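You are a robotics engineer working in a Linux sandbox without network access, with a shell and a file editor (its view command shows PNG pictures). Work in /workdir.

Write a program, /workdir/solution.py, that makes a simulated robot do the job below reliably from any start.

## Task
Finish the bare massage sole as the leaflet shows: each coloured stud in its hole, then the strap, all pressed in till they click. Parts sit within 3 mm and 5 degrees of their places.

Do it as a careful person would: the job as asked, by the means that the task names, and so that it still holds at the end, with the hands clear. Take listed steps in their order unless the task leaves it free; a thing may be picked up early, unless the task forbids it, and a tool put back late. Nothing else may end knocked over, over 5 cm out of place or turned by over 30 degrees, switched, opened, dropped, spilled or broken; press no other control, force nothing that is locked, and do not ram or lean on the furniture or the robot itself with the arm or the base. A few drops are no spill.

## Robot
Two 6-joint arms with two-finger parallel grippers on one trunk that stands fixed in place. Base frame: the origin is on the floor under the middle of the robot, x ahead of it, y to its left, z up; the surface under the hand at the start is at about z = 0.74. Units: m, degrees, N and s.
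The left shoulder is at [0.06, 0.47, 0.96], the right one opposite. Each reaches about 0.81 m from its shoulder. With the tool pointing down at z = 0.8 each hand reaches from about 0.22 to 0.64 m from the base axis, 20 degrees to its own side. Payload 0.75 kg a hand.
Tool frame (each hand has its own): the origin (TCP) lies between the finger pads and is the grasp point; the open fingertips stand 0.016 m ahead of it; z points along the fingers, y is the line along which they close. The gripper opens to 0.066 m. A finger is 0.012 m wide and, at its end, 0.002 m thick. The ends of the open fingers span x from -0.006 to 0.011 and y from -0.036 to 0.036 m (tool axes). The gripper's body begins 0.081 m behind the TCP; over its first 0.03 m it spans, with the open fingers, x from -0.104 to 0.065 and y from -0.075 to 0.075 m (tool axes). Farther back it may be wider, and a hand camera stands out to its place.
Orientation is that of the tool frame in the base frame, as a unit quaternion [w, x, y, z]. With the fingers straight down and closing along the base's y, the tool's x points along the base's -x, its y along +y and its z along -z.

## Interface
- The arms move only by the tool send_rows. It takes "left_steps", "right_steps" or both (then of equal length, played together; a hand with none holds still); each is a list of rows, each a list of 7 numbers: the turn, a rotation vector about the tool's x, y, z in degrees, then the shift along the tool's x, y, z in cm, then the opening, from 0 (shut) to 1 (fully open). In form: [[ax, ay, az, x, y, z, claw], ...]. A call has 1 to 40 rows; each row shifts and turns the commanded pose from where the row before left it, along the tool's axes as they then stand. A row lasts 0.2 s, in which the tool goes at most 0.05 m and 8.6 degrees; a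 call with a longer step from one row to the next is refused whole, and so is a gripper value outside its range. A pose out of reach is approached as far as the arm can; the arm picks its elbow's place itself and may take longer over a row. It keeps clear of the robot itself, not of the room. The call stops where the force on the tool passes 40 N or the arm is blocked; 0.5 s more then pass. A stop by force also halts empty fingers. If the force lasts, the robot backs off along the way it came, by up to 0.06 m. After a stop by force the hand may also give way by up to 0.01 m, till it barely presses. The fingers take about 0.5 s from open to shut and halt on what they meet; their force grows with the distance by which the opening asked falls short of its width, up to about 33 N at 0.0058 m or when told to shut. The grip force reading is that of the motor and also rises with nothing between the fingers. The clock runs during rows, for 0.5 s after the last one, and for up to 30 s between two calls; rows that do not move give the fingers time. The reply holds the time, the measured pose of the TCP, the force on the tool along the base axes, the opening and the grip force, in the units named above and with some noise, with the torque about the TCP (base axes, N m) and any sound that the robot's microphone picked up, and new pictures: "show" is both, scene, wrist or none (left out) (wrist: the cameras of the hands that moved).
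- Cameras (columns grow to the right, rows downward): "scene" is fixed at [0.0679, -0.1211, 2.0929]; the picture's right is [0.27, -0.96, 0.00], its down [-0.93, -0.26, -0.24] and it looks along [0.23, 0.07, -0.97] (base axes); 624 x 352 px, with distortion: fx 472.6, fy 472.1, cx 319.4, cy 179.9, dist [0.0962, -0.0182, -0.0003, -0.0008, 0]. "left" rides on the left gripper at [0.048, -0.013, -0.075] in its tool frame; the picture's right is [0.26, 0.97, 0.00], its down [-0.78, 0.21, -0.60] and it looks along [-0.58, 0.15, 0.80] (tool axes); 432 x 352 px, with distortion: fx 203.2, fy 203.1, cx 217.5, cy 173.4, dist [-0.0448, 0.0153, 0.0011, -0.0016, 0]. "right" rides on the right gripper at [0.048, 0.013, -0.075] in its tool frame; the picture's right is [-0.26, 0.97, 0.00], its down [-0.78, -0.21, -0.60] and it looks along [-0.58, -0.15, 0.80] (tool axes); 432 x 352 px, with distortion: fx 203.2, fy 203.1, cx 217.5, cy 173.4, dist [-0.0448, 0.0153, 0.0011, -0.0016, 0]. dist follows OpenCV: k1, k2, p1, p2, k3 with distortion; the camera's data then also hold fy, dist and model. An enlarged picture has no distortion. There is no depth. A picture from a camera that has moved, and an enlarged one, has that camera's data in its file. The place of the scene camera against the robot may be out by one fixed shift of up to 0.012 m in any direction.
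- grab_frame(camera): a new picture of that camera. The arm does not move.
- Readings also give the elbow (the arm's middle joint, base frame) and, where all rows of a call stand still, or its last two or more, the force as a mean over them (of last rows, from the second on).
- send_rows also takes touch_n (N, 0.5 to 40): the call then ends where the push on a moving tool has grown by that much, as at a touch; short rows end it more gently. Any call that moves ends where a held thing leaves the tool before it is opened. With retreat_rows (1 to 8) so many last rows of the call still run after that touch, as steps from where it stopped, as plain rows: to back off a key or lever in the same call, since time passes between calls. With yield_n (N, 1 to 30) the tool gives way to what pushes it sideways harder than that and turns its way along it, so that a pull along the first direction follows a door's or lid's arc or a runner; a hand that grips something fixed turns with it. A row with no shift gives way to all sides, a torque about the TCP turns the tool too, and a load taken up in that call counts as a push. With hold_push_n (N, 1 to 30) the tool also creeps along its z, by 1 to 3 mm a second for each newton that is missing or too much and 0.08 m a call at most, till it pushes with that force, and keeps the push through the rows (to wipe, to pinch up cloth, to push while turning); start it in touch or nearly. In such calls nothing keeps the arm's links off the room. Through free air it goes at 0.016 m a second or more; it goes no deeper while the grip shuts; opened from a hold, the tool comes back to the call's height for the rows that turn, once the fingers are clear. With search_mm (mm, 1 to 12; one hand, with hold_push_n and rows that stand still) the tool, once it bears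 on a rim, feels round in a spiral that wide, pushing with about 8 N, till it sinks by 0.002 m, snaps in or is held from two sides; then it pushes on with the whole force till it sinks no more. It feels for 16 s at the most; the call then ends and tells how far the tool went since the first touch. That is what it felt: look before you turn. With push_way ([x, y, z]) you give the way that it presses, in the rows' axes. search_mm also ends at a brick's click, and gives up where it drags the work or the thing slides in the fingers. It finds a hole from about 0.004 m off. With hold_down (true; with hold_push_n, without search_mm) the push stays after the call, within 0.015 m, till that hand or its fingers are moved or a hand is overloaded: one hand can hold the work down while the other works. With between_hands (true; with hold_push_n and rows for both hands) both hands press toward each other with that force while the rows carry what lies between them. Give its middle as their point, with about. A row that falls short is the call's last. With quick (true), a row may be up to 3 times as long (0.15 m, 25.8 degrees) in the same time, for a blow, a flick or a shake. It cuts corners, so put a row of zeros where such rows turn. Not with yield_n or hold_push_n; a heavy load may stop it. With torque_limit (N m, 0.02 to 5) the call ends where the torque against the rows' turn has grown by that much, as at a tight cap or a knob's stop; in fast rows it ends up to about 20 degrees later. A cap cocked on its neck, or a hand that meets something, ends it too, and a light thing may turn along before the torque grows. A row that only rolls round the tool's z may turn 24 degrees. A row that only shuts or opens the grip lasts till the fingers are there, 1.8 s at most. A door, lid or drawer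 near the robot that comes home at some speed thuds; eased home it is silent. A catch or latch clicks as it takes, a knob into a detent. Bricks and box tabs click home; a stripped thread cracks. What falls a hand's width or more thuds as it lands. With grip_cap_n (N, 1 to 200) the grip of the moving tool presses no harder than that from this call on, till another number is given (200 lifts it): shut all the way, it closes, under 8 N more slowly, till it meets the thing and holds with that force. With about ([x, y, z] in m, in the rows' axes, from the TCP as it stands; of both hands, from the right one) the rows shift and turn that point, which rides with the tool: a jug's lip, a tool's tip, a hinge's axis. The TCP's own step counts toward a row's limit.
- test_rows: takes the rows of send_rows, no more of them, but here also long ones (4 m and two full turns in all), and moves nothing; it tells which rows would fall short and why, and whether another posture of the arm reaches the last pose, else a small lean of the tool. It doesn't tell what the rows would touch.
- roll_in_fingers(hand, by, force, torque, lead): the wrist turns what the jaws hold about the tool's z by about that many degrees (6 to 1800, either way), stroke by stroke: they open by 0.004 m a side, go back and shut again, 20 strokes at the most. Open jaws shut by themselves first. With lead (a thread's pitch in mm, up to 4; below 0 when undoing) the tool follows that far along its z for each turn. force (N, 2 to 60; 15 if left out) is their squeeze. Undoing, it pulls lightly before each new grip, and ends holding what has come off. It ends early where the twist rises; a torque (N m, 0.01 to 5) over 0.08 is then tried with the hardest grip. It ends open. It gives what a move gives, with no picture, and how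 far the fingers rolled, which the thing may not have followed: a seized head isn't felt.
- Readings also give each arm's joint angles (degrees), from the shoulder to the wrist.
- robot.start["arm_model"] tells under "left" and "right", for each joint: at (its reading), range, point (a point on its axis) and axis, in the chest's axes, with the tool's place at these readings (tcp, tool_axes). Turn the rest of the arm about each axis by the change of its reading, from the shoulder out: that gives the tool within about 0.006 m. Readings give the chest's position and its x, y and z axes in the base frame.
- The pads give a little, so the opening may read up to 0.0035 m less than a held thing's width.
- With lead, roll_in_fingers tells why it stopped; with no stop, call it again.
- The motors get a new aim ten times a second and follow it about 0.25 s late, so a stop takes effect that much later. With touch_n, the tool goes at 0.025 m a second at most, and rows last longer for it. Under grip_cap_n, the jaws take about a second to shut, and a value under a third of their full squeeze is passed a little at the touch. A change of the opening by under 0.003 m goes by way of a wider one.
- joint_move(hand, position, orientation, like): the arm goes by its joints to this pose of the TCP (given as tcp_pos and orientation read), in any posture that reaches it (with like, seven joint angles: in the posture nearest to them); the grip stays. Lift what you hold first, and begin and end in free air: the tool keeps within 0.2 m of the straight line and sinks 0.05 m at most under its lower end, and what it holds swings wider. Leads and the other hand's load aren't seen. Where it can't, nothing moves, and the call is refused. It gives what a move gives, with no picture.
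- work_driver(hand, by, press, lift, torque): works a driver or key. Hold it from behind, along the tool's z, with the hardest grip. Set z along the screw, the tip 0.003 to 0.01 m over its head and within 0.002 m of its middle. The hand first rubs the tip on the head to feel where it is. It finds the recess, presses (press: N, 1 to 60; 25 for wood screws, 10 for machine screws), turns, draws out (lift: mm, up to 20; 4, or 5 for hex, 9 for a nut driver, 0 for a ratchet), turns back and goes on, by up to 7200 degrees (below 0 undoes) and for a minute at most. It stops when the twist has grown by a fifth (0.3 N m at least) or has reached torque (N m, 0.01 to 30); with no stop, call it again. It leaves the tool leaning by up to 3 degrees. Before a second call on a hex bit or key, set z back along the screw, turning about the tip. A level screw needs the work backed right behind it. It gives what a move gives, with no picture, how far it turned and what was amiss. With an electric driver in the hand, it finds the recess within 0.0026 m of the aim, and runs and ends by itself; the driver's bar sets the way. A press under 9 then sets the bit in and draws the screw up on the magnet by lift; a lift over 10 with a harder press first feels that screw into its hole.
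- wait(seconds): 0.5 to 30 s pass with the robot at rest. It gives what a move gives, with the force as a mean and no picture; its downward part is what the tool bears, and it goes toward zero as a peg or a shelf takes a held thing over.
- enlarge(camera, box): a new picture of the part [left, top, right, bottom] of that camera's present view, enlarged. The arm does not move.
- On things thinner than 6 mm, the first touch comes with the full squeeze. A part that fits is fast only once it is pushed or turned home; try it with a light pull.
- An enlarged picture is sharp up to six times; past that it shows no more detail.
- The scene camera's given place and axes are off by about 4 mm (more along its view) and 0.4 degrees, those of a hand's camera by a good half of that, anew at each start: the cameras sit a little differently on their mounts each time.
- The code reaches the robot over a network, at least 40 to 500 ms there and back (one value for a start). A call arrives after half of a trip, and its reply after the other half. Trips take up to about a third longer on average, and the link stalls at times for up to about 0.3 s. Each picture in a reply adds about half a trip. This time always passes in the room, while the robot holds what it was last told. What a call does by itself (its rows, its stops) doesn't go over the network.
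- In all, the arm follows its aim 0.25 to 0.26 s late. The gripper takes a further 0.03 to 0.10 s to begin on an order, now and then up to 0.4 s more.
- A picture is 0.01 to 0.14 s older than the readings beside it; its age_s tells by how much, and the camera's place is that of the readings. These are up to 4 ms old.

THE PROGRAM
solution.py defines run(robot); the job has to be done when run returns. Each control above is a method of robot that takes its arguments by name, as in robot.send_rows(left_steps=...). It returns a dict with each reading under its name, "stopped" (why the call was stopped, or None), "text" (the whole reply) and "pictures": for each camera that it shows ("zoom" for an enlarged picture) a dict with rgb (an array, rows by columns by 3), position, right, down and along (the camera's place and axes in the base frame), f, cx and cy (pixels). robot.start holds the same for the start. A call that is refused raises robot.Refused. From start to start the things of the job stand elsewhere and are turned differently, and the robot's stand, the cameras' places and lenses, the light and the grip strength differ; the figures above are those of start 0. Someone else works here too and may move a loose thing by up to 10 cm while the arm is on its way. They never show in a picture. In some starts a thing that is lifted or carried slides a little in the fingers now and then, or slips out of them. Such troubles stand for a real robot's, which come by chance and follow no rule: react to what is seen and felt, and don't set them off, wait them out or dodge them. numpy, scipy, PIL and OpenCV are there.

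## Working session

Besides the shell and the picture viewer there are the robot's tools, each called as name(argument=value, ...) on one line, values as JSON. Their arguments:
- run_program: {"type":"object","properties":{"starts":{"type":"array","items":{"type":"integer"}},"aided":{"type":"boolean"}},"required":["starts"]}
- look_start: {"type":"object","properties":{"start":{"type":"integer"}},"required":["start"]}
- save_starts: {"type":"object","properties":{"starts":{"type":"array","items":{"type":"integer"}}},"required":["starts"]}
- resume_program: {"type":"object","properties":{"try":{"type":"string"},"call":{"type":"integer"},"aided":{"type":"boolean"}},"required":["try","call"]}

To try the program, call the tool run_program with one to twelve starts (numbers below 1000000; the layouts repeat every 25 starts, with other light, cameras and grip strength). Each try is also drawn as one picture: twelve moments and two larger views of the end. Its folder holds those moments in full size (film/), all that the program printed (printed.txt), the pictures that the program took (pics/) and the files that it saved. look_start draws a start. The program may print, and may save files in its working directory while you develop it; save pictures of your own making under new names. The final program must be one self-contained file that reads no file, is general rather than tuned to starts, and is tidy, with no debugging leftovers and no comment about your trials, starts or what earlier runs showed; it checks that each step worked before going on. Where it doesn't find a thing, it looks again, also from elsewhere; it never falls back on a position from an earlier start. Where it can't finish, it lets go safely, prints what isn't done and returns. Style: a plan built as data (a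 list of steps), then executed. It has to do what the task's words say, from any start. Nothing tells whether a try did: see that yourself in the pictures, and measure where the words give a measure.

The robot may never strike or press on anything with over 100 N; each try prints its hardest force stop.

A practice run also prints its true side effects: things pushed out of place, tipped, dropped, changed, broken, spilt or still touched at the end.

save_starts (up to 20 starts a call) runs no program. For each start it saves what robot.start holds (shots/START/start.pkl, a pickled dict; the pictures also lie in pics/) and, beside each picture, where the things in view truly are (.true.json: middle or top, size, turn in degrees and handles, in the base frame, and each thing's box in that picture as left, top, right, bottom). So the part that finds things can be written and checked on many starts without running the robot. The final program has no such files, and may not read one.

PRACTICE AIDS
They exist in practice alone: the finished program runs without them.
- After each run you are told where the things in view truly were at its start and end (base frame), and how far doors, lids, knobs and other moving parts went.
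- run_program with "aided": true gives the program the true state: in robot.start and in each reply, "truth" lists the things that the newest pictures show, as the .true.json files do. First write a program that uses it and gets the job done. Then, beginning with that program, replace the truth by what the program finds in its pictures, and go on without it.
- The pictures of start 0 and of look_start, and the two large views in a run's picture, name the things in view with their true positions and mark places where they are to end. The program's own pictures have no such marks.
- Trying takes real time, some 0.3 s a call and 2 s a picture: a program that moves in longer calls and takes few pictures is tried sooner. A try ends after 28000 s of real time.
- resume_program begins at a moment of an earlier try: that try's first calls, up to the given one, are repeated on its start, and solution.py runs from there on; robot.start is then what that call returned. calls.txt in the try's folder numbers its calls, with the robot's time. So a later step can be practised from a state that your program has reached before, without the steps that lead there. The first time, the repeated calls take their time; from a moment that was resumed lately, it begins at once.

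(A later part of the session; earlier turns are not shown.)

View /workdir/v/a.png

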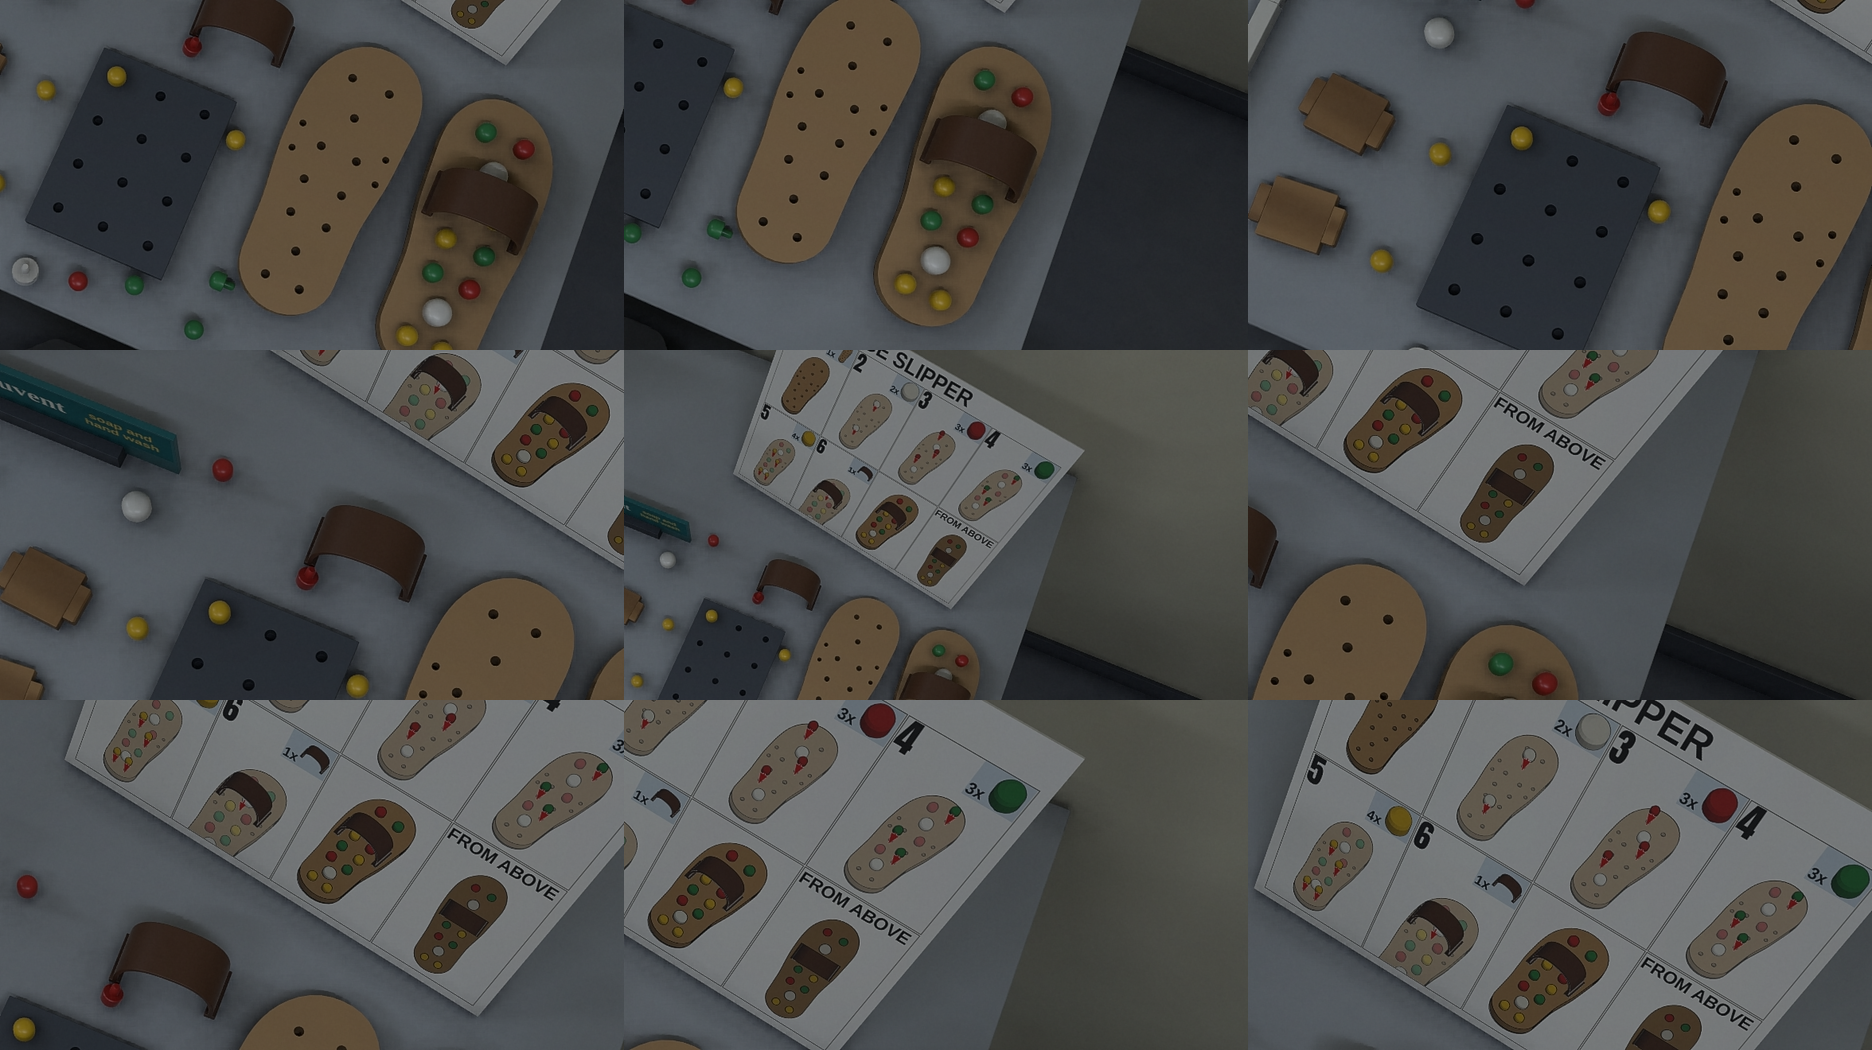

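View /workdir/runs/004_start1/film.png

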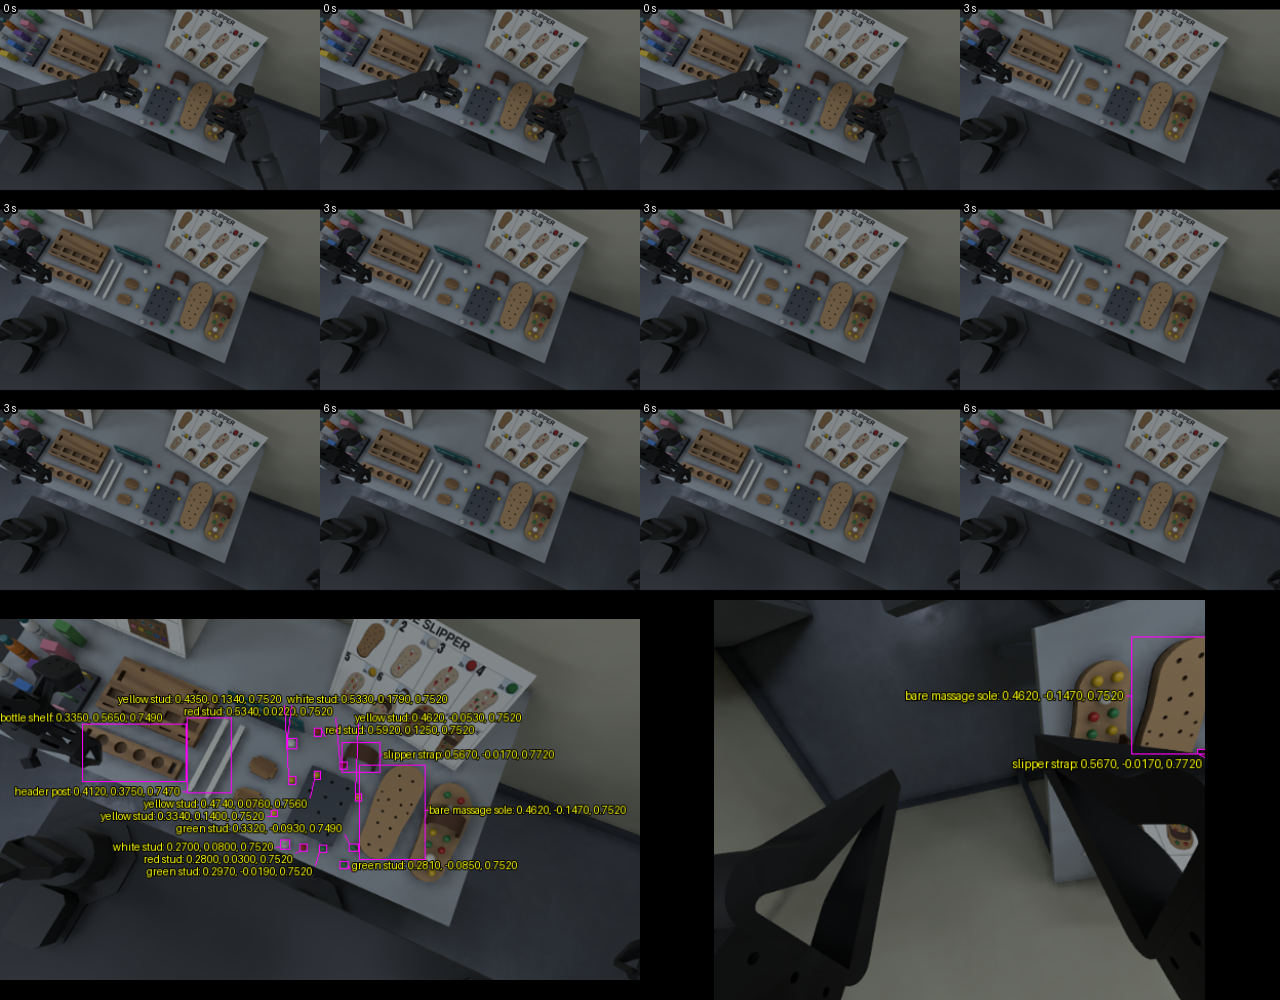

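```bash
cd /workdir; cat > solution.py <<'E'
import numpy as np, pickle
def run(robot):
    s=robot.start
    def rows(side,goal):
        d=(np.array(goal)-np.array(s[side+'_tcp_pos']))*100/12
        return [[0,0,0,-d[0],d[1],-d[2],1]]*12
    r=robot.send_rows(left_steps=rows('left',(0.28,0.55,1.05)),right_steps=rows('right',(0.28,-0.55,1.05)),show='scene')
    p=r['pictures']['scene']
    def proj(X):
        d=np.array(X)-p['position']; z=d@p['along']
        return p['cx']+p['f']*(d@p['right'])/z, p['cy']+p['f']*(d@p['down'])/z, p['f']/z
    out=[r]
    T=r['truth']
    sole=[t for t in T if 'sole' in t['name']][0]['centre']
    for off,w in (((0,0,0),.16),((.205,-0.12,0.04),.07),((.22,-0.02,0.04),.07),((.27,-0.05,0.08),.16),((0,.15,0),.22),((.1,.2,0),.11),((-.1,.15,0),.11)):
        u,v,k=proj(np.array(sole)+off)
        h=w*k; w=h*16/9
        z=robot.enlarge(camera='scene',box=[max(0,int(u-w)),max(0,int(v-h)),min(624,int(u+w)),min(352,int(v+h))])
        out.append(z)
    pickle.dump(out,open('survey.pkl','wb'))
E
```

```text
(no output)
```

run_program(starts=[0,2,3,4,5,6,7,8,9,10,11,12], aided=true)

```text
start 0: the program ran to its end; ended at 5 s after 8 calls; force stops 0; side effects: none; picture: runs/005_start0/film.png
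truly, at the start (base frame, m): bare massage sole middle [0.46, -0.086, 0.752], turned -90.0 degrees; red stud middle [0.517, 0.185, 0.752], turned 165.0 degrees; green stud middle [0.347, 0.178, 0.752], turned 133.0 degrees; white stud middle [0.531, 0.229, 0.752], turned 55.0 degrees; yellow stud middle [0.29, 0.094, 0.752], turned 128.0 degrees; red stud middle [0.289, 0.199, 0.752], turned 137.0 degrees; green stud middle [0.562, -0.001, 0.752], turned -5.0 degrees; yellow stud middle [0.511, 0.106, 0.752], turned -27.0 degrees; red stud middle [0.279, -0.093, 0.752], turned 22.0 degrees; green stud middle [0.276, -0.019, 0.752], turned -141.0 degrees; white stud middle [0.496, -0.016, 0.754], turned 143.0 degrees; yellow stud middle [0.421, 0.189, 0.752], turned 61.0 degrees; yellow stud middle [0.585, 0.172, 0.752], turned -76.0 degrees; slipper strap middle [0.562, 0.081, 0.772], turned -89.0 degrees; shelf support middle [0.342, 0.273, 0.746], turned 95.0 degrees; shelf support middle [0.438, 0.273, 0.746], turned 86.0 degrees
truly, at the end (base frame, m): bare massage sole middle [0.46, -0.086, 0.752], turned -90.0 degrees; red stud middle [0.517, 0.185, 0.752], turned 165.0 degrees; green stud middle [0.347, 0.178, 0.752], turned 133.0 degrees; white stud middle [0.531, 0.229, 0.752], turned 55.0 degrees; yellow stud middle [0.29, 0.094, 0.752], turned 128.0 degrees; red stud middle [0.289, 0.199, 0.752], turned 137.0 degrees; green stud middle [0.562, -0.001, 0.752], turned -5.0 degrees; yellow stud middle [0.511, 0.106, 0.752], turned -27.0 degrees; red stud middle [0.279, -0.093, 0.752], turned 22.0 degrees; green stud middle [0.276, -0.019, 0.752], turned -141.0 degrees; white stud middle [0.496, -0.016, 0.754], turned 143.0 degrees; yellow stud middle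 [0.421, 0.189, 0.752], turned 61.0 degrees; yellow stud middle [0.585, 0.172, 0.752], turned -76.0 degrees; slipper strap middle [0.562, 0.081, 0.772], turned -89.0 degrees; bottle shelf middle [0.335, 0.615, 0.749], turned -89.0 degrees; header post middle [0.412, 0.425, 0.747], turned -90.0 degrees

start 2: the program ran to its end; ended at 7 s after 8 calls; force stops 0; side effects: none; picture: runs/005_start2/film.png
truly, at the start (base frame, m): bare massage sole middle [0.45, -0.042, 0.752], turned -93.0 degrees; red stud middle [0.279, 0.254, 0.752], turned 136.0 degrees; green stud middle [0.322, 0.235, 0.752], turned -7.0 degrees; white stud middle [0.368, 0.244, 0.752], turned -32.0 degrees; yellow stud middle [0.434, 0.212, 0.752], turned -69.0 degrees; red stud middle [0.567, 0.063, 0.752], turned 128.0 degrees; green stud middle [0.51, 0.093, 0.752], turned -163.0 degrees; yellow stud middle [0.273, -0.01, 0.752], turned -153.0 degrees; red stud middle [0.506, 0.266, 0.752], turned -12.0 degrees; green stud middle [0.302, 0.066, 0.752], turned 46.0 degrees; white stud middle [0.292, 0.111, 0.752], turned -27.0 degrees; yellow stud middle [0.561, 0.224, 0.752], turned -62.0 degrees; yellow stud middle [0.299, 0.186, 0.752], turned 100.0 degrees; slipper strap middle [0.571, 0.14, 0.772], turned -93.0 degrees; shelf support middle [0.438, 0.323, 0.746], turned 86.0 degrees; header board middle [0.58, 0.37, 0.779], turned -90.0 degrees
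truly, at the end (base frame, m): bare massage sole middle [0.45, -0.042, 0.752], turned -93.0 degrees; red stud middle [0.279, 0.254, 0.752], turned 136.0 degrees; green stud middle [0.322, 0.235, 0.752], turned -7.0 degrees; white stud middle [0.368, 0.244, 0.752], turned -32.0 degrees; yellow stud middle [0.434, 0.212, 0.752], turned -69.0 degrees; red stud middle [0.567, 0.063, 0.752], turned 128.0 degrees; green stud middle [0.51, 0.093, 0.752], turned -163.0 degrees; yellow stud middle [0.273, -0.01, 0.752], turned -153.0 degrees; red stud middle [0.506, 0.266, 0.752], turned -12.0 degrees; green stud middle [0.302, 0.066, 0.752], turned 46.0 degrees; white stud middle [0.292, 0.111, 0.752], turned -27.0 degrees; yellow stud middle [0.561, 0.224, 0.752], turned -62.0 degrees; yellow stud middle [0.299, 0.186, 0.752], turned 100.0 degrees; slipper strap middle [0.571, 0.14, 0.772], turned -93.0 degrees; bottle shelf middle [0.335, 0.665, 0.749], turned -89.0 degrees; header post middle [0.412, 0.475, 0.747], turned -90.0 degrees

start 3: the program ran to its end; ended at 7 s after 8 calls; force stops 0; side effects: none; picture: runs/005_start3/film.png
truly, at the start (base frame, m): bare massage sole middle [0.454, -0.092, 0.752], turned 91.0 degrees; red stud middle [0.339, -0.026, 0.752], turned -149.0 degrees; green stud middle [0.305, 0.196, 0.752], turned 85.0 degrees; white stud middle [0.505, 0.212, 0.752], turned 56.0 degrees; yellow stud middle [0.297, 0.114, 0.752], turned -92.0 degrees; red stud middle [0.383, 0.033, 0.756], turned -134.0 degrees; green stud middle [0.421, 0.196, 0.752], turned -164.0 degrees; yellow stud middle [0.369, 0.184, 0.752], turned 122.0 degrees; red stud middle [0.302, 0.073, 0.752], turned -35.0 degrees; green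 stud middle [0.278, -0.065, 0.752], turned -32.0 degrees; white stud middle [0.474, 0.034, 0.756], turned -90.0 degrees; yellow stud middle [0.257, 0.02, 0.749], turned -85.0 degrees; yellow stud middle [0.567, 0.043, 0.752], turned 171.0 degrees; slipper strap middle [0.56, 0.125, 0.772], turned -152.0 degrees; finished massage slipper middle [0.46, -0.234, 0.78], turned -92.0 degrees; shelf support middle [0.342, 0.273, 0.746], turned 95.0 degrees
truly, at the end (base frame, m): bare massage sole middle [0.454, -0.092, 0.752], turned 91.0 degrees; red stud middle [0.339, -0.026, 0.752], turned -149.0 degrees; green stud middle [0.305, 0.196, 0.752], turned 85.0 degrees; white stud middle [0.505, 0.212, 0.752], turned 56.0 degrees; yellow stud middle [0.297, 0.114, 0.752], turned -92.0 degrees; red stud middle [0.383, 0.033, 0.756], turned -134.0 degrees; green stud middle [0.421, 0.196, 0.752], turned -164.0 degrees; yellow stud middle [0.369, 0.184, 0.752], turned 122.0 degrees; red stud middle [0.302, 0.073, 0.752], turned -35.0 degrees; green stud middle [0.278, -0.065, 0.752], turned -32.0 degrees; white stud middle [0.474, 0.034, 0.756], turned -90.0 degrees; yellow stud middle [0.257, 0.02, 0.749], turned -85.0 degrees; yellow stud middle [0.567, 0.043, 0.752], turned 171.0 degrees; slipper strap middle [0.56, 0.125, 0.772], turned -152.0 degrees; bottle shelf middle [0.335, 0.615, 0.749], turned -89.0 degrees; header post middle [0.412, 0.425, 0.747], turned -90.0 degrees

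start 4: the program ran to its end; ended at 4 s after 8 calls; force stops 0; side effects: none; picture: runs/005_start4/film.png
truly, at the start (base frame, m): bare massage sole middle [0.46, -0.236, 0.752], turned -90.0 degrees; red stud middle [0.282, -0.003, 0.752], turned -178.0 degrees; green stud middle [0.565, -0.114, 0.752], turned 73.0 degrees; white stud middle [0.302, 0.04, 0.752], turned -58.0 degrees; yellow stud middle [0.474, -0.024, 0.756], turned -90.0 degrees; red stud middle [0.295, -0.194, 0.752], turned 153.0 degrees; green stud middle [0.286, -0.138, 0.752], turned 102.0 degrees; yellow stud middle [0.502, 0.061, 0.752], turned 42.0 degrees; red stud middle [0.432, -0.154, 0.752], turned 54.0 degrees; green stud middle [0.352, -0.153, 0.752], turned 75.0 degrees; white stud middle [0.474, -0.116, 0.756], turned -90.0 degrees; yellow stud middle [0.434, 0.056, 0.752], turned -97.0 degrees; yellow stud middle [0.381, 0.045, 0.752], turned 62.0 degrees; slipper strap middle [0.581, -0.022, 0.772], turned -133.0 degrees; shelf support middle [0.342, 0.123, 0.746], turned 95.0 degrees; shelf support middle [0.438, 0.123, 0.746], turned 86.0 degrees
truly, at the end (base frame, m): bare massage sole middle [0.46, -0.236, 0.752], turned -90.0 degrees; red stud middle [0.282, -0.003, 0.752], turned -178.0 degrees; green stud middle [0.565, -0.114, 0.752], turned 73.0 degrees; white stud middle [0.302, 0.04, 0.752], turned -58.0 degrees; yellow stud middle [0.474, -0.024, 0.756], turned -90.0 degrees; red stud middle [0.295, -0.194, 0.752], turned 153.0 degrees; green stud middle [0.286, -0.138, 0.752], turned 102.0 degrees; yellow stud middle [0.502, 0.061, 0.752], turned 42.0 degrees; red stud middle [0.432, -0.154, 0.752], turned 54.0 degrees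; green stud middle [0.352, -0.153, 0.752], turned 75.0 degrees; white stud middle [0.474, -0.116, 0.756], turned -90.0 degrees; yellow stud middle [0.434, 0.056, 0.752], turned -97.0 degrees; yellow stud middle [0.381, 0.045, 0.752], turned 62.0 degrees; slipper strap middle [0.581, -0.022, 0.772], turned -133.0 degrees; bottle shelf middle [0.335, 0.465, 0.749], turned -89.0 degrees; yellow soap box middle [0.315, 0.76, 0.773], turned -85.0 degrees

start 5: the program ran to its end; ended at 5 s after 8 calls; force stops 0; side effects: none; picture: runs/005_start5/film.png
truly, at the start (base frame, m): bare massage sole middle [0.46, -0.145, 0.752], turned -90.0 degrees; red stud middle [0.342, -0.051, 0.752], turned 131.0 degrees; green stud middle [0.261, -0.141, 0.752], turned 167.0 degrees; white stud middle [0.279, 0.097, 0.752], turned 71.0 degrees; yellow stud middle [0.513, -0.031, 0.752], turned 144.0 degrees; red stud middle [0.284, -0.057, 0.752], turned 11.0 degrees; green stud middle [0.344, 0.136, 0.752], turned 85.0 degrees; yellow stud middle [0.655, 0.136, 0.752], turned 165.0 degrees; red stud middle [0.547, 0.188, 0.752], turned -9.0 degrees; green stud middle [0.287, -0.197, 0.752], turned 54.0 degrees; white stud middle [0.274, 0.017, 0.752], turned -178.0 degrees; yellow stud middle [0.556, 0.078, 0.752], turned 130.0 degrees; yellow stud middle [0.382, 0.143, 0.752], turned 3.0 degrees; slipper strap middle [0.596, 0.0, 0.772], turned -91.0 degrees; shelf support middle [0.342, 0.223, 0.746], turned 95.0 degrees; shelf support middle [0.438, 0.223, 0.746], turned 86.0 degrees
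truly, at the end (base frame, m): bare massage sole middle [0.46, -0.145, 0.752], turned -90.0 degrees; red stud middle [0.342, -0.051, 0.752], turned 131.0 degrees; green stud middle [0.261, -0.141, 0.752], turned 167.0 degrees; white stud middle [0.279, 0.097, 0.752], turned 71.0 degrees; yellow stud middle [0.513, -0.031, 0.752], turned 144.0 degrees; red stud middle [0.284, -0.057, 0.752], turned 11.0 degrees; green stud middle [0.344, 0.136, 0.752], turned 85.0 degrees; yellow stud middle [0.655, 0.136, 0.752], turned 165.0 degrees; red stud middle [0.547, 0.188, 0.752], turned -9.0 degrees; green stud middle [0.287, -0.197, 0.752], turned 54.0 degrees; white stud middle [0.274, 0.017, 0.752], turned -178.0 degrees; yellow stud middle [0.556, 0.078, 0.752], turned 130.0 degrees; yellow stud middle [0.382, 0.143, 0.752], turned 3.0 degrees; slipper strap middle [0.596, 0.0, 0.772], turned -91.0 degrees; bottle shelf middle [0.335, 0.565, 0.749], turned -89.0 degrees; display base middle [0.495, 0.565, 0.751], turned -90.0 degrees

start 6: the program ran to its end; ended at 4 s after 8 calls; force stops 0; side effects: none; picture: runs/005_start6/film.png
truly, at the start (base frame, m): bare massage sole middle [0.46, -0.136, 0.752], turned -90.0 degrees; red stud middle [0.374, 0.156, 0.749], turned 8.0 degrees; green stud middle [0.283, 0.087, 0.752], turned 168.0 degrees; white stud middle [0.293, -0.059, 0.752], turned 11.0 degrees; yellow stud middle [0.288, 0.156, 0.752], turned -15.0 degrees; red stud middle [0.414, 0.175, 0.752], turned -69.0 degrees; green stud middle [0.352, 0.147, 0.752], turned 172.0 degrees; yellow stud middle [0.275, 0.041, 0.752], turned -151.0 degrees; red stud middle [0.56, -0.043, 0.752], turned 144.0 degrees; green stud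 middle [0.273, -0.019, 0.752], turned 11.0 degrees; white stud middle [0.532, 0.171, 0.752], turned -29.0 degrees; yellow stud middle [0.28, -0.146, 0.752], turned -9.0 degrees; yellow stud middle [0.619, 0.154, 0.752], turned -151.0 degrees; slipper strap middle [0.553, 0.05, 0.772], turned -50.0 degrees; finished massage slipper middle [0.46, -0.284, 0.78], turned -92.0 degrees; shelf support middle [0.342, 0.223, 0.746], turned 95.0 degrees
truly, at the end (base frame, m): bare massage sole middle [0.46, -0.136, 0.752], turned -90.0 degrees; red stud middle [0.374, 0.156, 0.749], turned 8.0 degrees; green stud middle [0.283, 0.087, 0.752], turned 168.0 degrees; white stud middle [0.293, -0.059, 0.752], turned 11.0 degrees; yellow stud middle [0.288, 0.156, 0.752], turned -15.0 degrees; red stud middle [0.414, 0.175, 0.752], turned -69.0 degrees; green stud middle [0.352, 0.147, 0.752], turned 172.0 degrees; yellow stud middle [0.275, 0.041, 0.752], turned -151.0 degrees; red stud middle [0.56, -0.043, 0.752], turned 144.0 degrees; green stud middle [0.273, -0.019, 0.752], turned 11.0 degrees; white stud middle [0.532, 0.171, 0.752], turned -29.0 degrees; yellow stud middle [0.28, -0.146, 0.752], turned -9.0 degrees; yellow stud middle [0.619, 0.154, 0.752], turned -151.0 degrees; slipper strap middle [0.553, 0.05, 0.772], turned -50.0 degrees; bottle shelf middle [0.335, 0.565, 0.749], turned -89.0 degrees; display base middle [0.495, 0.565, 0.751], turned -90.0 degrees

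start 7: the program ran to its end; ended at 4 s after 8 calls; force stops 0; side effects: none; picture: runs/005_start7/film.png
truly, at the start (base frame, m): bare massage sole middle [0.481, -0.138, 0.752], turned -89.0 degrees; red stud middle [0.381, 0.143, 0.752], turned 110.0 degrees; green stud middle [0.277, -0.049, 0.752], turned 91.0 degrees; white stud middle [0.304, -0.099, 0.752], turned -135.0 degrees; yellow stud middle [0.287, 0.001, 0.752], turned -58.0 degrees; red stud middle [0.321, -0.055, 0.752], turned -20.0 degrees; green stud middle [0.54, 0.139, 0.752], turned -92.0 degrees; yellow stud middle [0.57, -0.054, 0.752], turned 52.0 degrees; red stud middle [0.28, 0.149, 0.752], turned 88.0 degrees; green stud middle [0.506, 0.143, 0.752], turned -1.0 degrees; white stud middle [0.635, 0.165, 0.752], turned -37.0 degrees; yellow stud middle [0.285, 0.112, 0.752], turned 124.0 degrees; yellow stud middle [0.401, -0.074, 0.752], turned -158.0 degrees; slipper strap middle [0.584, 0.063, 0.772], turned -102.0 degrees; finished massage slipper middle [0.46, -0.284, 0.78], turned -92.0 degrees; yellow soap box middle [0.315, 0.86, 0.773], turned -85.0 degrees
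truly, at the end (base frame, m): bare massage sole middle [0.481, -0.138, 0.752], turned -89.0 degrees; red stud middle [0.381, 0.143, 0.752], turned 110.0 degrees; green stud middle [0.277, -0.049, 0.752], turned 91.0 degrees; white stud middle [0.304, -0.099, 0.752], turned -135.0 degrees; yellow stud middle [0.287, 0.001, 0.752], turned -58.0 degrees; red stud middle [0.321, -0.055, 0.752], turned -20.0 degrees; green stud middle [0.54, 0.139, 0.752], turned -92.0 degrees; yellow stud middle [0.57, -0.054, 0.752], turned 52.0 degrees; red stud middle [0.28, 0.149, 0.752], turned 88.0 degrees; green stud middle [0.506, 0.143, 0.752], turned -1.0 degrees; white stud middle [0.635, 0.165, 0.752], turned -37.0 degrees; yellow stud middle [0.285, 0.112, 0.752], turned 124.0 degrees; yellow stud middle [0.401, -0.074, 0.752], turned -158.0 degrees; slipper strap middle [0.584, 0.063, 0.772], turned -102.0 degrees; bottle shelf middle [0.335, 0.565, 0.749], turned -89.0 degrees; display base middle [0.495, 0.565, 0.751], turned -90.0 degrees

start 8: the program ran to its end; ended at 6 s after 8 calls; force stops 0; side effects: none; picture: runs/005_start8/film.png
truly, at the start (base frame, m): bare massage sole middle [0.51, -0.182, 0.752], turned -90.0 degrees; red stud middle [0.321, -0.086, 0.752], turned -114.0 degrees; green stud middle [0.458, 0.101, 0.752], turned 92.0 degrees; white stud middle [0.315, 0.045, 0.752], turned 84.0 degrees; yellow stud middle [0.307, 0.081, 0.752], turned 119.0 degrees; red stud middle [0.336, -0.03, 0.752], turned 91.0 degrees; green stud middle [0.335, -0.163, 0.752], turned -2.0 degrees; yellow stud middle [0.576, 0.089, 0.752], turned 33.0 degrees; red stud middle [0.576, -0.063, 0.752], turned 15.0 degrees; green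 stud middle [0.525, 0.083, 0.752], turned 30.0 degrees; white stud middle [0.633, -0.069, 0.752], turned -149.0 degrees; yellow stud middle [0.344, 0.101, 0.752], turned 102.0 degrees; yellow stud middle [0.388, 0.101, 0.752], turned 53.0 degrees; slipper strap middle [0.626, 0.018, 0.772], turned -167.0 degrees; shelf support middle [0.392, 0.173, 0.746], turned 95.0 degrees; shelf support middle [0.488, 0.173, 0.746], turned 86.0 degrees
truly, at the end (base frame, m): bare massage sole middle [0.51, -0.182, 0.752], turned -90.0 degrees; red stud middle [0.321, -0.086, 0.752], turned -114.0 degrees; green stud middle [0.458, 0.101, 0.752], turned 92.0 degrees; white stud middle [0.315, 0.045, 0.752], turned 84.0 degrees; yellow stud middle [0.307, 0.081, 0.752], turned 119.0 degrees; red stud middle [0.336, -0.03, 0.752], turned 91.0 degrees; green stud middle [0.335, -0.163, 0.752], turned -2.0 degrees; yellow stud middle [0.576, 0.089, 0.752], turned 33.0 degrees; red stud middle [0.576, -0.063, 0.752], turned 15.0 degrees; green stud middle [0.525, 0.083, 0.752], turned 30.0 degrees; white stud middle [0.633, -0.069, 0.752], turned -149.0 degrees; yellow stud middle [0.344, 0.101, 0.752], turned 102.0 degrees; yellow stud middle [0.388, 0.101, 0.752], turned 53.0 degrees; slipper strap middle [0.626, 0.018, 0.772], turned -167.0 degrees; bottle shelf middle [0.385, 0.515, 0.749], turned -89.0 degrees; display base middle [0.545, 0.515, 0.751], turned -90.0 degrees

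start 9: the program ran to its end; ended at 8 s after 8 calls; force stops 0; side effects: none; picture: runs/005_start9/film.png
truly, at the start (base frame, m): bare massage sole middle [0.465, -0.243, 0.752], turned -89.0 degrees; red stud middle [0.271, -0.061, 0.752], turned 1.0 degrees; green stud middle [0.515, -0.159, 0.752], turned 91.0 degrees; white stud middle [0.433, 0.048, 0.752], turned -1.0 degrees; yellow stud middle [0.468, -0.173, 0.752], turned -171.0 degrees; red stud middle [0.269, -0.159, 0.752], turned 67.0 degrees; green stud middle [0.561, -0.15, 0.752], turned -178.0 degrees; yellow stud middle [0.332, 0.009, 0.752], turned -156.0 degrees; red stud middle [0.502, 0.044, 0.752], turned -150.0 degrees; green stud middle [0.34, 0.052, 0.752], turned 90.0 degrees; white stud middle [0.274, -0.227, 0.752], turned 149.0 degrees; yellow stud middle [0.273, -0.1, 0.752], turned -173.0 degrees; yellow stud middle [0.57, 0.029, 0.752], turned 80.0 degrees; slipper strap middle [0.575, -0.059, 0.772], turned -104.0 degrees; finished massage slipper middle [0.46, -0.384, 0.78], turned -92.0 degrees; shelf support middle [0.342, 0.123, 0.746], turned 95.0 degrees
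truly, at the end (base frame, m): bare massage sole middle [0.465, -0.243, 0.752], turned -89.0 degrees; green stud middle [0.515, -0.159, 0.752], turned 91.0 degrees; white stud middle [0.433, 0.048, 0.752], turned -1.0 degrees; yellow stud middle [0.468, -0.173, 0.752], turned -171.0 degrees; red stud middle [0.269, -0.159, 0.752], turned 67.0 degrees; green stud middle [0.561, -0.15, 0.752], turned -178.0 degrees; yellow stud middle [0.332, 0.009, 0.752], turned -156.0 degrees; red stud middle [0.502, 0.044, 0.752], turned -150.0 degrees; green stud middle [0.34, 0.052, 0.752], turned 90.0 degrees; white stud middle [0.274, -0.227, 0.752], turned 149.0 degrees; yellow stud middle [0.57, 0.029, 0.752], turned 80.0 degrees; slipper strap middle [0.575, -0.059, 0.772], turned -104.0 degrees; bottle shelf middle [0.335, 0.465, 0.749], turned -89.0 degrees; display base middle [0.495, 0.465, 0.751], turned -90.0 degrees; finished massage slipper middle [0.46, -0.384, 0.78], turned -92.0 degrees; header post middle [0.412, 0.275, 0.747], turned -90.0 degrees

start 10: the program ran to its end; ended at 7 s after 8 calls; force stops 0; side effects: none; picture: runs/005_start10/film.png
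truly, at the start (base frame, m): bare massage sole middle [0.46, -0.136, 0.752], turned -90.0 degrees; red stud middle [0.303, 0.115, 0.752], turned 5.0 degrees; green stud middle [0.327, 0.156, 0.752], turned -148.0 degrees; white stud middle [0.382, 0.077, 0.756], turned -86.0 degrees; yellow stud middle [0.41, 0.152, 0.752], turned 136.0 degrees; red stud middle [0.283, -0.1, 0.752], turned -163.0 degrees; green stud middle [0.536, -0.02, 0.752], turned -84.0 degrees; yellow stud middle [0.285, 0.067, 0.752], turned 26.0 degrees; red stud middle [0.36, -0.054, 0.752], turned 134.0 degrees; green stud middle [0.441, 0.11, 0.752], turned -107.0 degrees; white stud middle [0.282, 0.007, 0.752], turned 132.0 degrees; yellow stud middle [0.522, 0.165, 0.752], turned 1.0 degrees; yellow stud middle [0.577, -0.023, 0.752], turned 137.0 degrees; slipper strap middle [0.55, 0.085, 0.772], turned 99.0 degrees; shelf support middle [0.342, 0.223, 0.746], turned 95.0 degrees; shelf support middle [0.438, 0.223, 0.746], turned 86.0 degrees
truly, at the end (base frame, m): bare massage sole middle [0.46, -0.136, 0.752], turned -90.0 degrees; red stud middle [0.303, 0.115, 0.752], turned 5.0 degrees; green stud middle [0.327, 0.156, 0.752], turned -148.0 degrees; white stud middle [0.382, 0.077, 0.756], turned -86.0 degrees; yellow stud middle [0.41, 0.152, 0.752], turned 136.0 degrees; red stud middle [0.283, -0.1, 0.752], turned -163.0 degrees; green stud middle [0.536, -0.02, 0.752], turned -84.0 degrees; yellow stud middle [0.285, 0.067, 0.752], turned 26.0 degrees; red stud middle [0.36, -0.054, 0.752], turned 134.0 degrees; green stud middle [0.441, 0.11, 0.752], turned -107.0 degrees; white stud middle [0.282, 0.007, 0.752], turned 132.0 degrees; yellow stud middle [0.522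, 0.165, 0.752], turned 1.0 degrees; yellow stud middle [0.577, -0.023, 0.752], turned 137.0 degrees; slipper strap middle [0.55, 0.085, 0.772], turned 99.0 degrees; bottle shelf middle [0.335, 0.565, 0.749], turned -89.0 degrees; display base middle [0.495, 0.565, 0.751], turned -90.0 degrees

start 11: the program ran to its end; ended at 4 s after 8 calls; force stops 0; side effects: none; picture: runs/005_start11/film.png
truly, at the start (base frame, m): bare massage sole middle [0.42, -0.037, 0.752], turned -91.0 degrees; red stud middle [0.524, 0.245, 0.752], turned -170.0 degrees; green stud middle [0.508, 0.161, 0.752], turned 4.0 degrees; white stud middle [0.269, 0.164, 0.752], turned 137.0 degrees; yellow stud middle [0.368, 0.05, 0.752], turned 75.0 degrees; red stud middle [0.503, 0.294, 0.752], turned -36.0 degrees; green stud middle [0.569, 0.224, 0.752], turned -150.0 degrees; yellow stud middle [0.509, 0.08, 0.752], turned 8.0 degrees; red stud middle [0.426, 0.029, 0.752], turned -137.0 degrees; green stud middle [0.287, 0.245, 0.752], turned -90.0 degrees; white stud middle [0.373, 0.244, 0.752], turned -170.0 degrees; yellow stud middle [0.527, 0.113, 0.752], turned -3.0 degrees; yellow stud middle [0.28, 0.056, 0.752], turned -87.0 degrees; slipper strap middle [0.584, 0.116, 0.772], turned -88.0 degrees; shelf support middle [0.342, 0.323, 0.746], turned 95.0 degrees; shelf support middle [0.438, 0.323, 0.746], turned 86.0 degrees
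truly, at the end (base frame, m): bare massage sole middle [0.42, -0.037, 0.752], turned -91.0 degrees; red stud middle [0.524, 0.245, 0.752], turned -170.0 degrees; green stud middle [0.508, 0.161, 0.752], turned 4.0 degrees; white stud middle [0.269, 0.164, 0.752], turned 137.0 degrees; yellow stud middle [0.368, 0.05, 0.752], turned 75.0 degrees; red stud middle [0.503, 0.294, 0.752], turned -36.0 degrees; green stud middle [0.569, 0.224, 0.752], turned -150.0 degrees; yellow stud middle [0.509, 0.08, 0.752], turned 8.0 degrees; red stud middle [0.426, 0.029, 0.752], turned -137.0 degrees; green stud middle [0.287, 0.245, 0.752], turned -90.0 degrees; white stud middle [0.373, 0.244, 0.752], turned -170.0 degrees; yellow stud middle [0.527, 0.113, 0.752], turned -3.0 degrees; yellow stud middle [0.28, 0.056, 0.752], turned -87.0 degrees; slipper strap middle [0.584, 0.116, 0.772], turned -88.0 degrees; bottle shelf middle [0.335, 0.665, 0.749], turned -89.0 degrees; header post middle [0.412, 0.475, 0.747], turned -90.0 degrees

start 12: the program ran to its end; ended at 7 s after 8 calls; force stops 0; side effects: none; picture: runs/005_start12/film.png
truly, at the start (base frame, m): bare massage sole middle [0.46, -0.186, 0.752], turned -90.0 degrees; red stud middle [0.525, 0.126, 0.752], turned -26.0 degrees; green stud middle [0.265, -0.16, 0.752], turned 54.0 degrees; white stud middle [0.55, -0.099, 0.752], turned 155.0 degrees; yellow stud middle [0.463, 0.068, 0.752], turned -141.0 degrees; red stud middle [0.298, 0.082, 0.752], turned 168.0 degrees; green stud middle [0.364, 0.089, 0.752], turned -98.0 degrees; yellow stud middle [0.27, -0.023, 0.752], turned -117.0 degrees; red stud middle [0.358, -0.101, 0.752], turned -69.0 degrees; green stud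 middle [0.585, 0.079, 0.752], turned 58.0 degrees; white stud middle [0.41, 0.068, 0.752], turned 134.0 degrees; yellow stud middle [0.275, -0.116, 0.752], turned -116.0 degrees; yellow stud middle [0.536, 0.08, 0.752], turned 178.0 degrees; slipper strap middle [0.549, -0.016, 0.772], turned 52.0 degrees; shelf support middle [0.342, 0.173, 0.746], turned 95.0 degrees; shelf support middle [0.438, 0.173, 0.746], turned 86.0 degrees
truly, at the end (base frame, m): bare massage sole middle [0.46, -0.186, 0.752], turned -90.0 degrees; red stud middle [0.525, 0.126, 0.752], turned -26.0 degrees; green stud middle [0.265, -0.16, 0.752], turned 54.0 degrees; white stud middle [0.55, -0.099, 0.752], turned 155.0 degrees; yellow stud middle [0.463, 0.068, 0.752], turned -141.0 degrees; red stud middle [0.298, 0.082, 0.752], turned 168.0 degrees; green stud middle [0.364, 0.089, 0.752], turned -98.0 degrees; yellow stud middle [0.27, -0.023, 0.752], turned -117.0 degrees; red stud middle [0.358, -0.101, 0.752], turned -69.0 degrees; green stud middle [0.585, 0.079, 0.752], turned 58.0 degrees; white stud middle [0.41, 0.068, 0.752], turned 134.0 degrees; yellow stud middle [0.275, -0.116, 0.752], turned -116.0 degrees; yellow stud middle [0.536, 0.08, 0.752], turned 178.0 degrees; slipper strap middle [0.549, -0.016, 0.772], turned 52.0 degrees; bottle shelf middle [0.335, 0.515, 0.749], turned -89.0 degrees; display base middle [0.495, 0.515, 0.751], turned -90.0 degrees
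```

```bash
cd /workdir; ls runs/005_start0; cat > mont.py <<'E'
import cv2,numpy as np
def mont(ims,cols,path,scale=1,labels=None,gain=1):
    ims=[cv2.resize(np.clip(i.astype(np.float32)*gain,0,255).astype(np.uint8),None,fx=scale,fy=scale,interpolation=cv2.INTER_AREA if scale<1 else cv2.INTER_CUBIC) for i in ims]
    ims=[np.dstack([i]*3) if i.ndim==2 else i for i in ims]
    h=max(i.shape[0] for i in ims);w=max(i.shape[1] for i in ims)
    rows=(len(ims)+cols-1)//cols
    M=np.zeros((rows*h,cols*w,3),np.uint8)
    for k,i in enumerate(ims):
        y,x=k//cols*h,k%cols*w
        M[y:y+i.shape[0],x:x+i.shape[1]]=i
        if labels: cv2.putText(M,str(labels[k]),(x+3,y+14),0,0.5,(255,255,0),1)
    cv2.imwrite(path,M[:,:,::-1])
E
python3 -c "
import pickle;from mont import *
S=[0,2,3,4,5,6,7,8,9,10,11,12]
D=[pickle.load(open(f'runs/005_start{i}/survey.pkl','rb')) for i in S]
mont([d[2]['pictures']['zoom']['rgb'] for d in D],3,'v/a.png',labels=S,gain=1.5)
"
```

```text
calls.txt
film
film.png
pics
printed.txt
solution.py
survey.pkl
```

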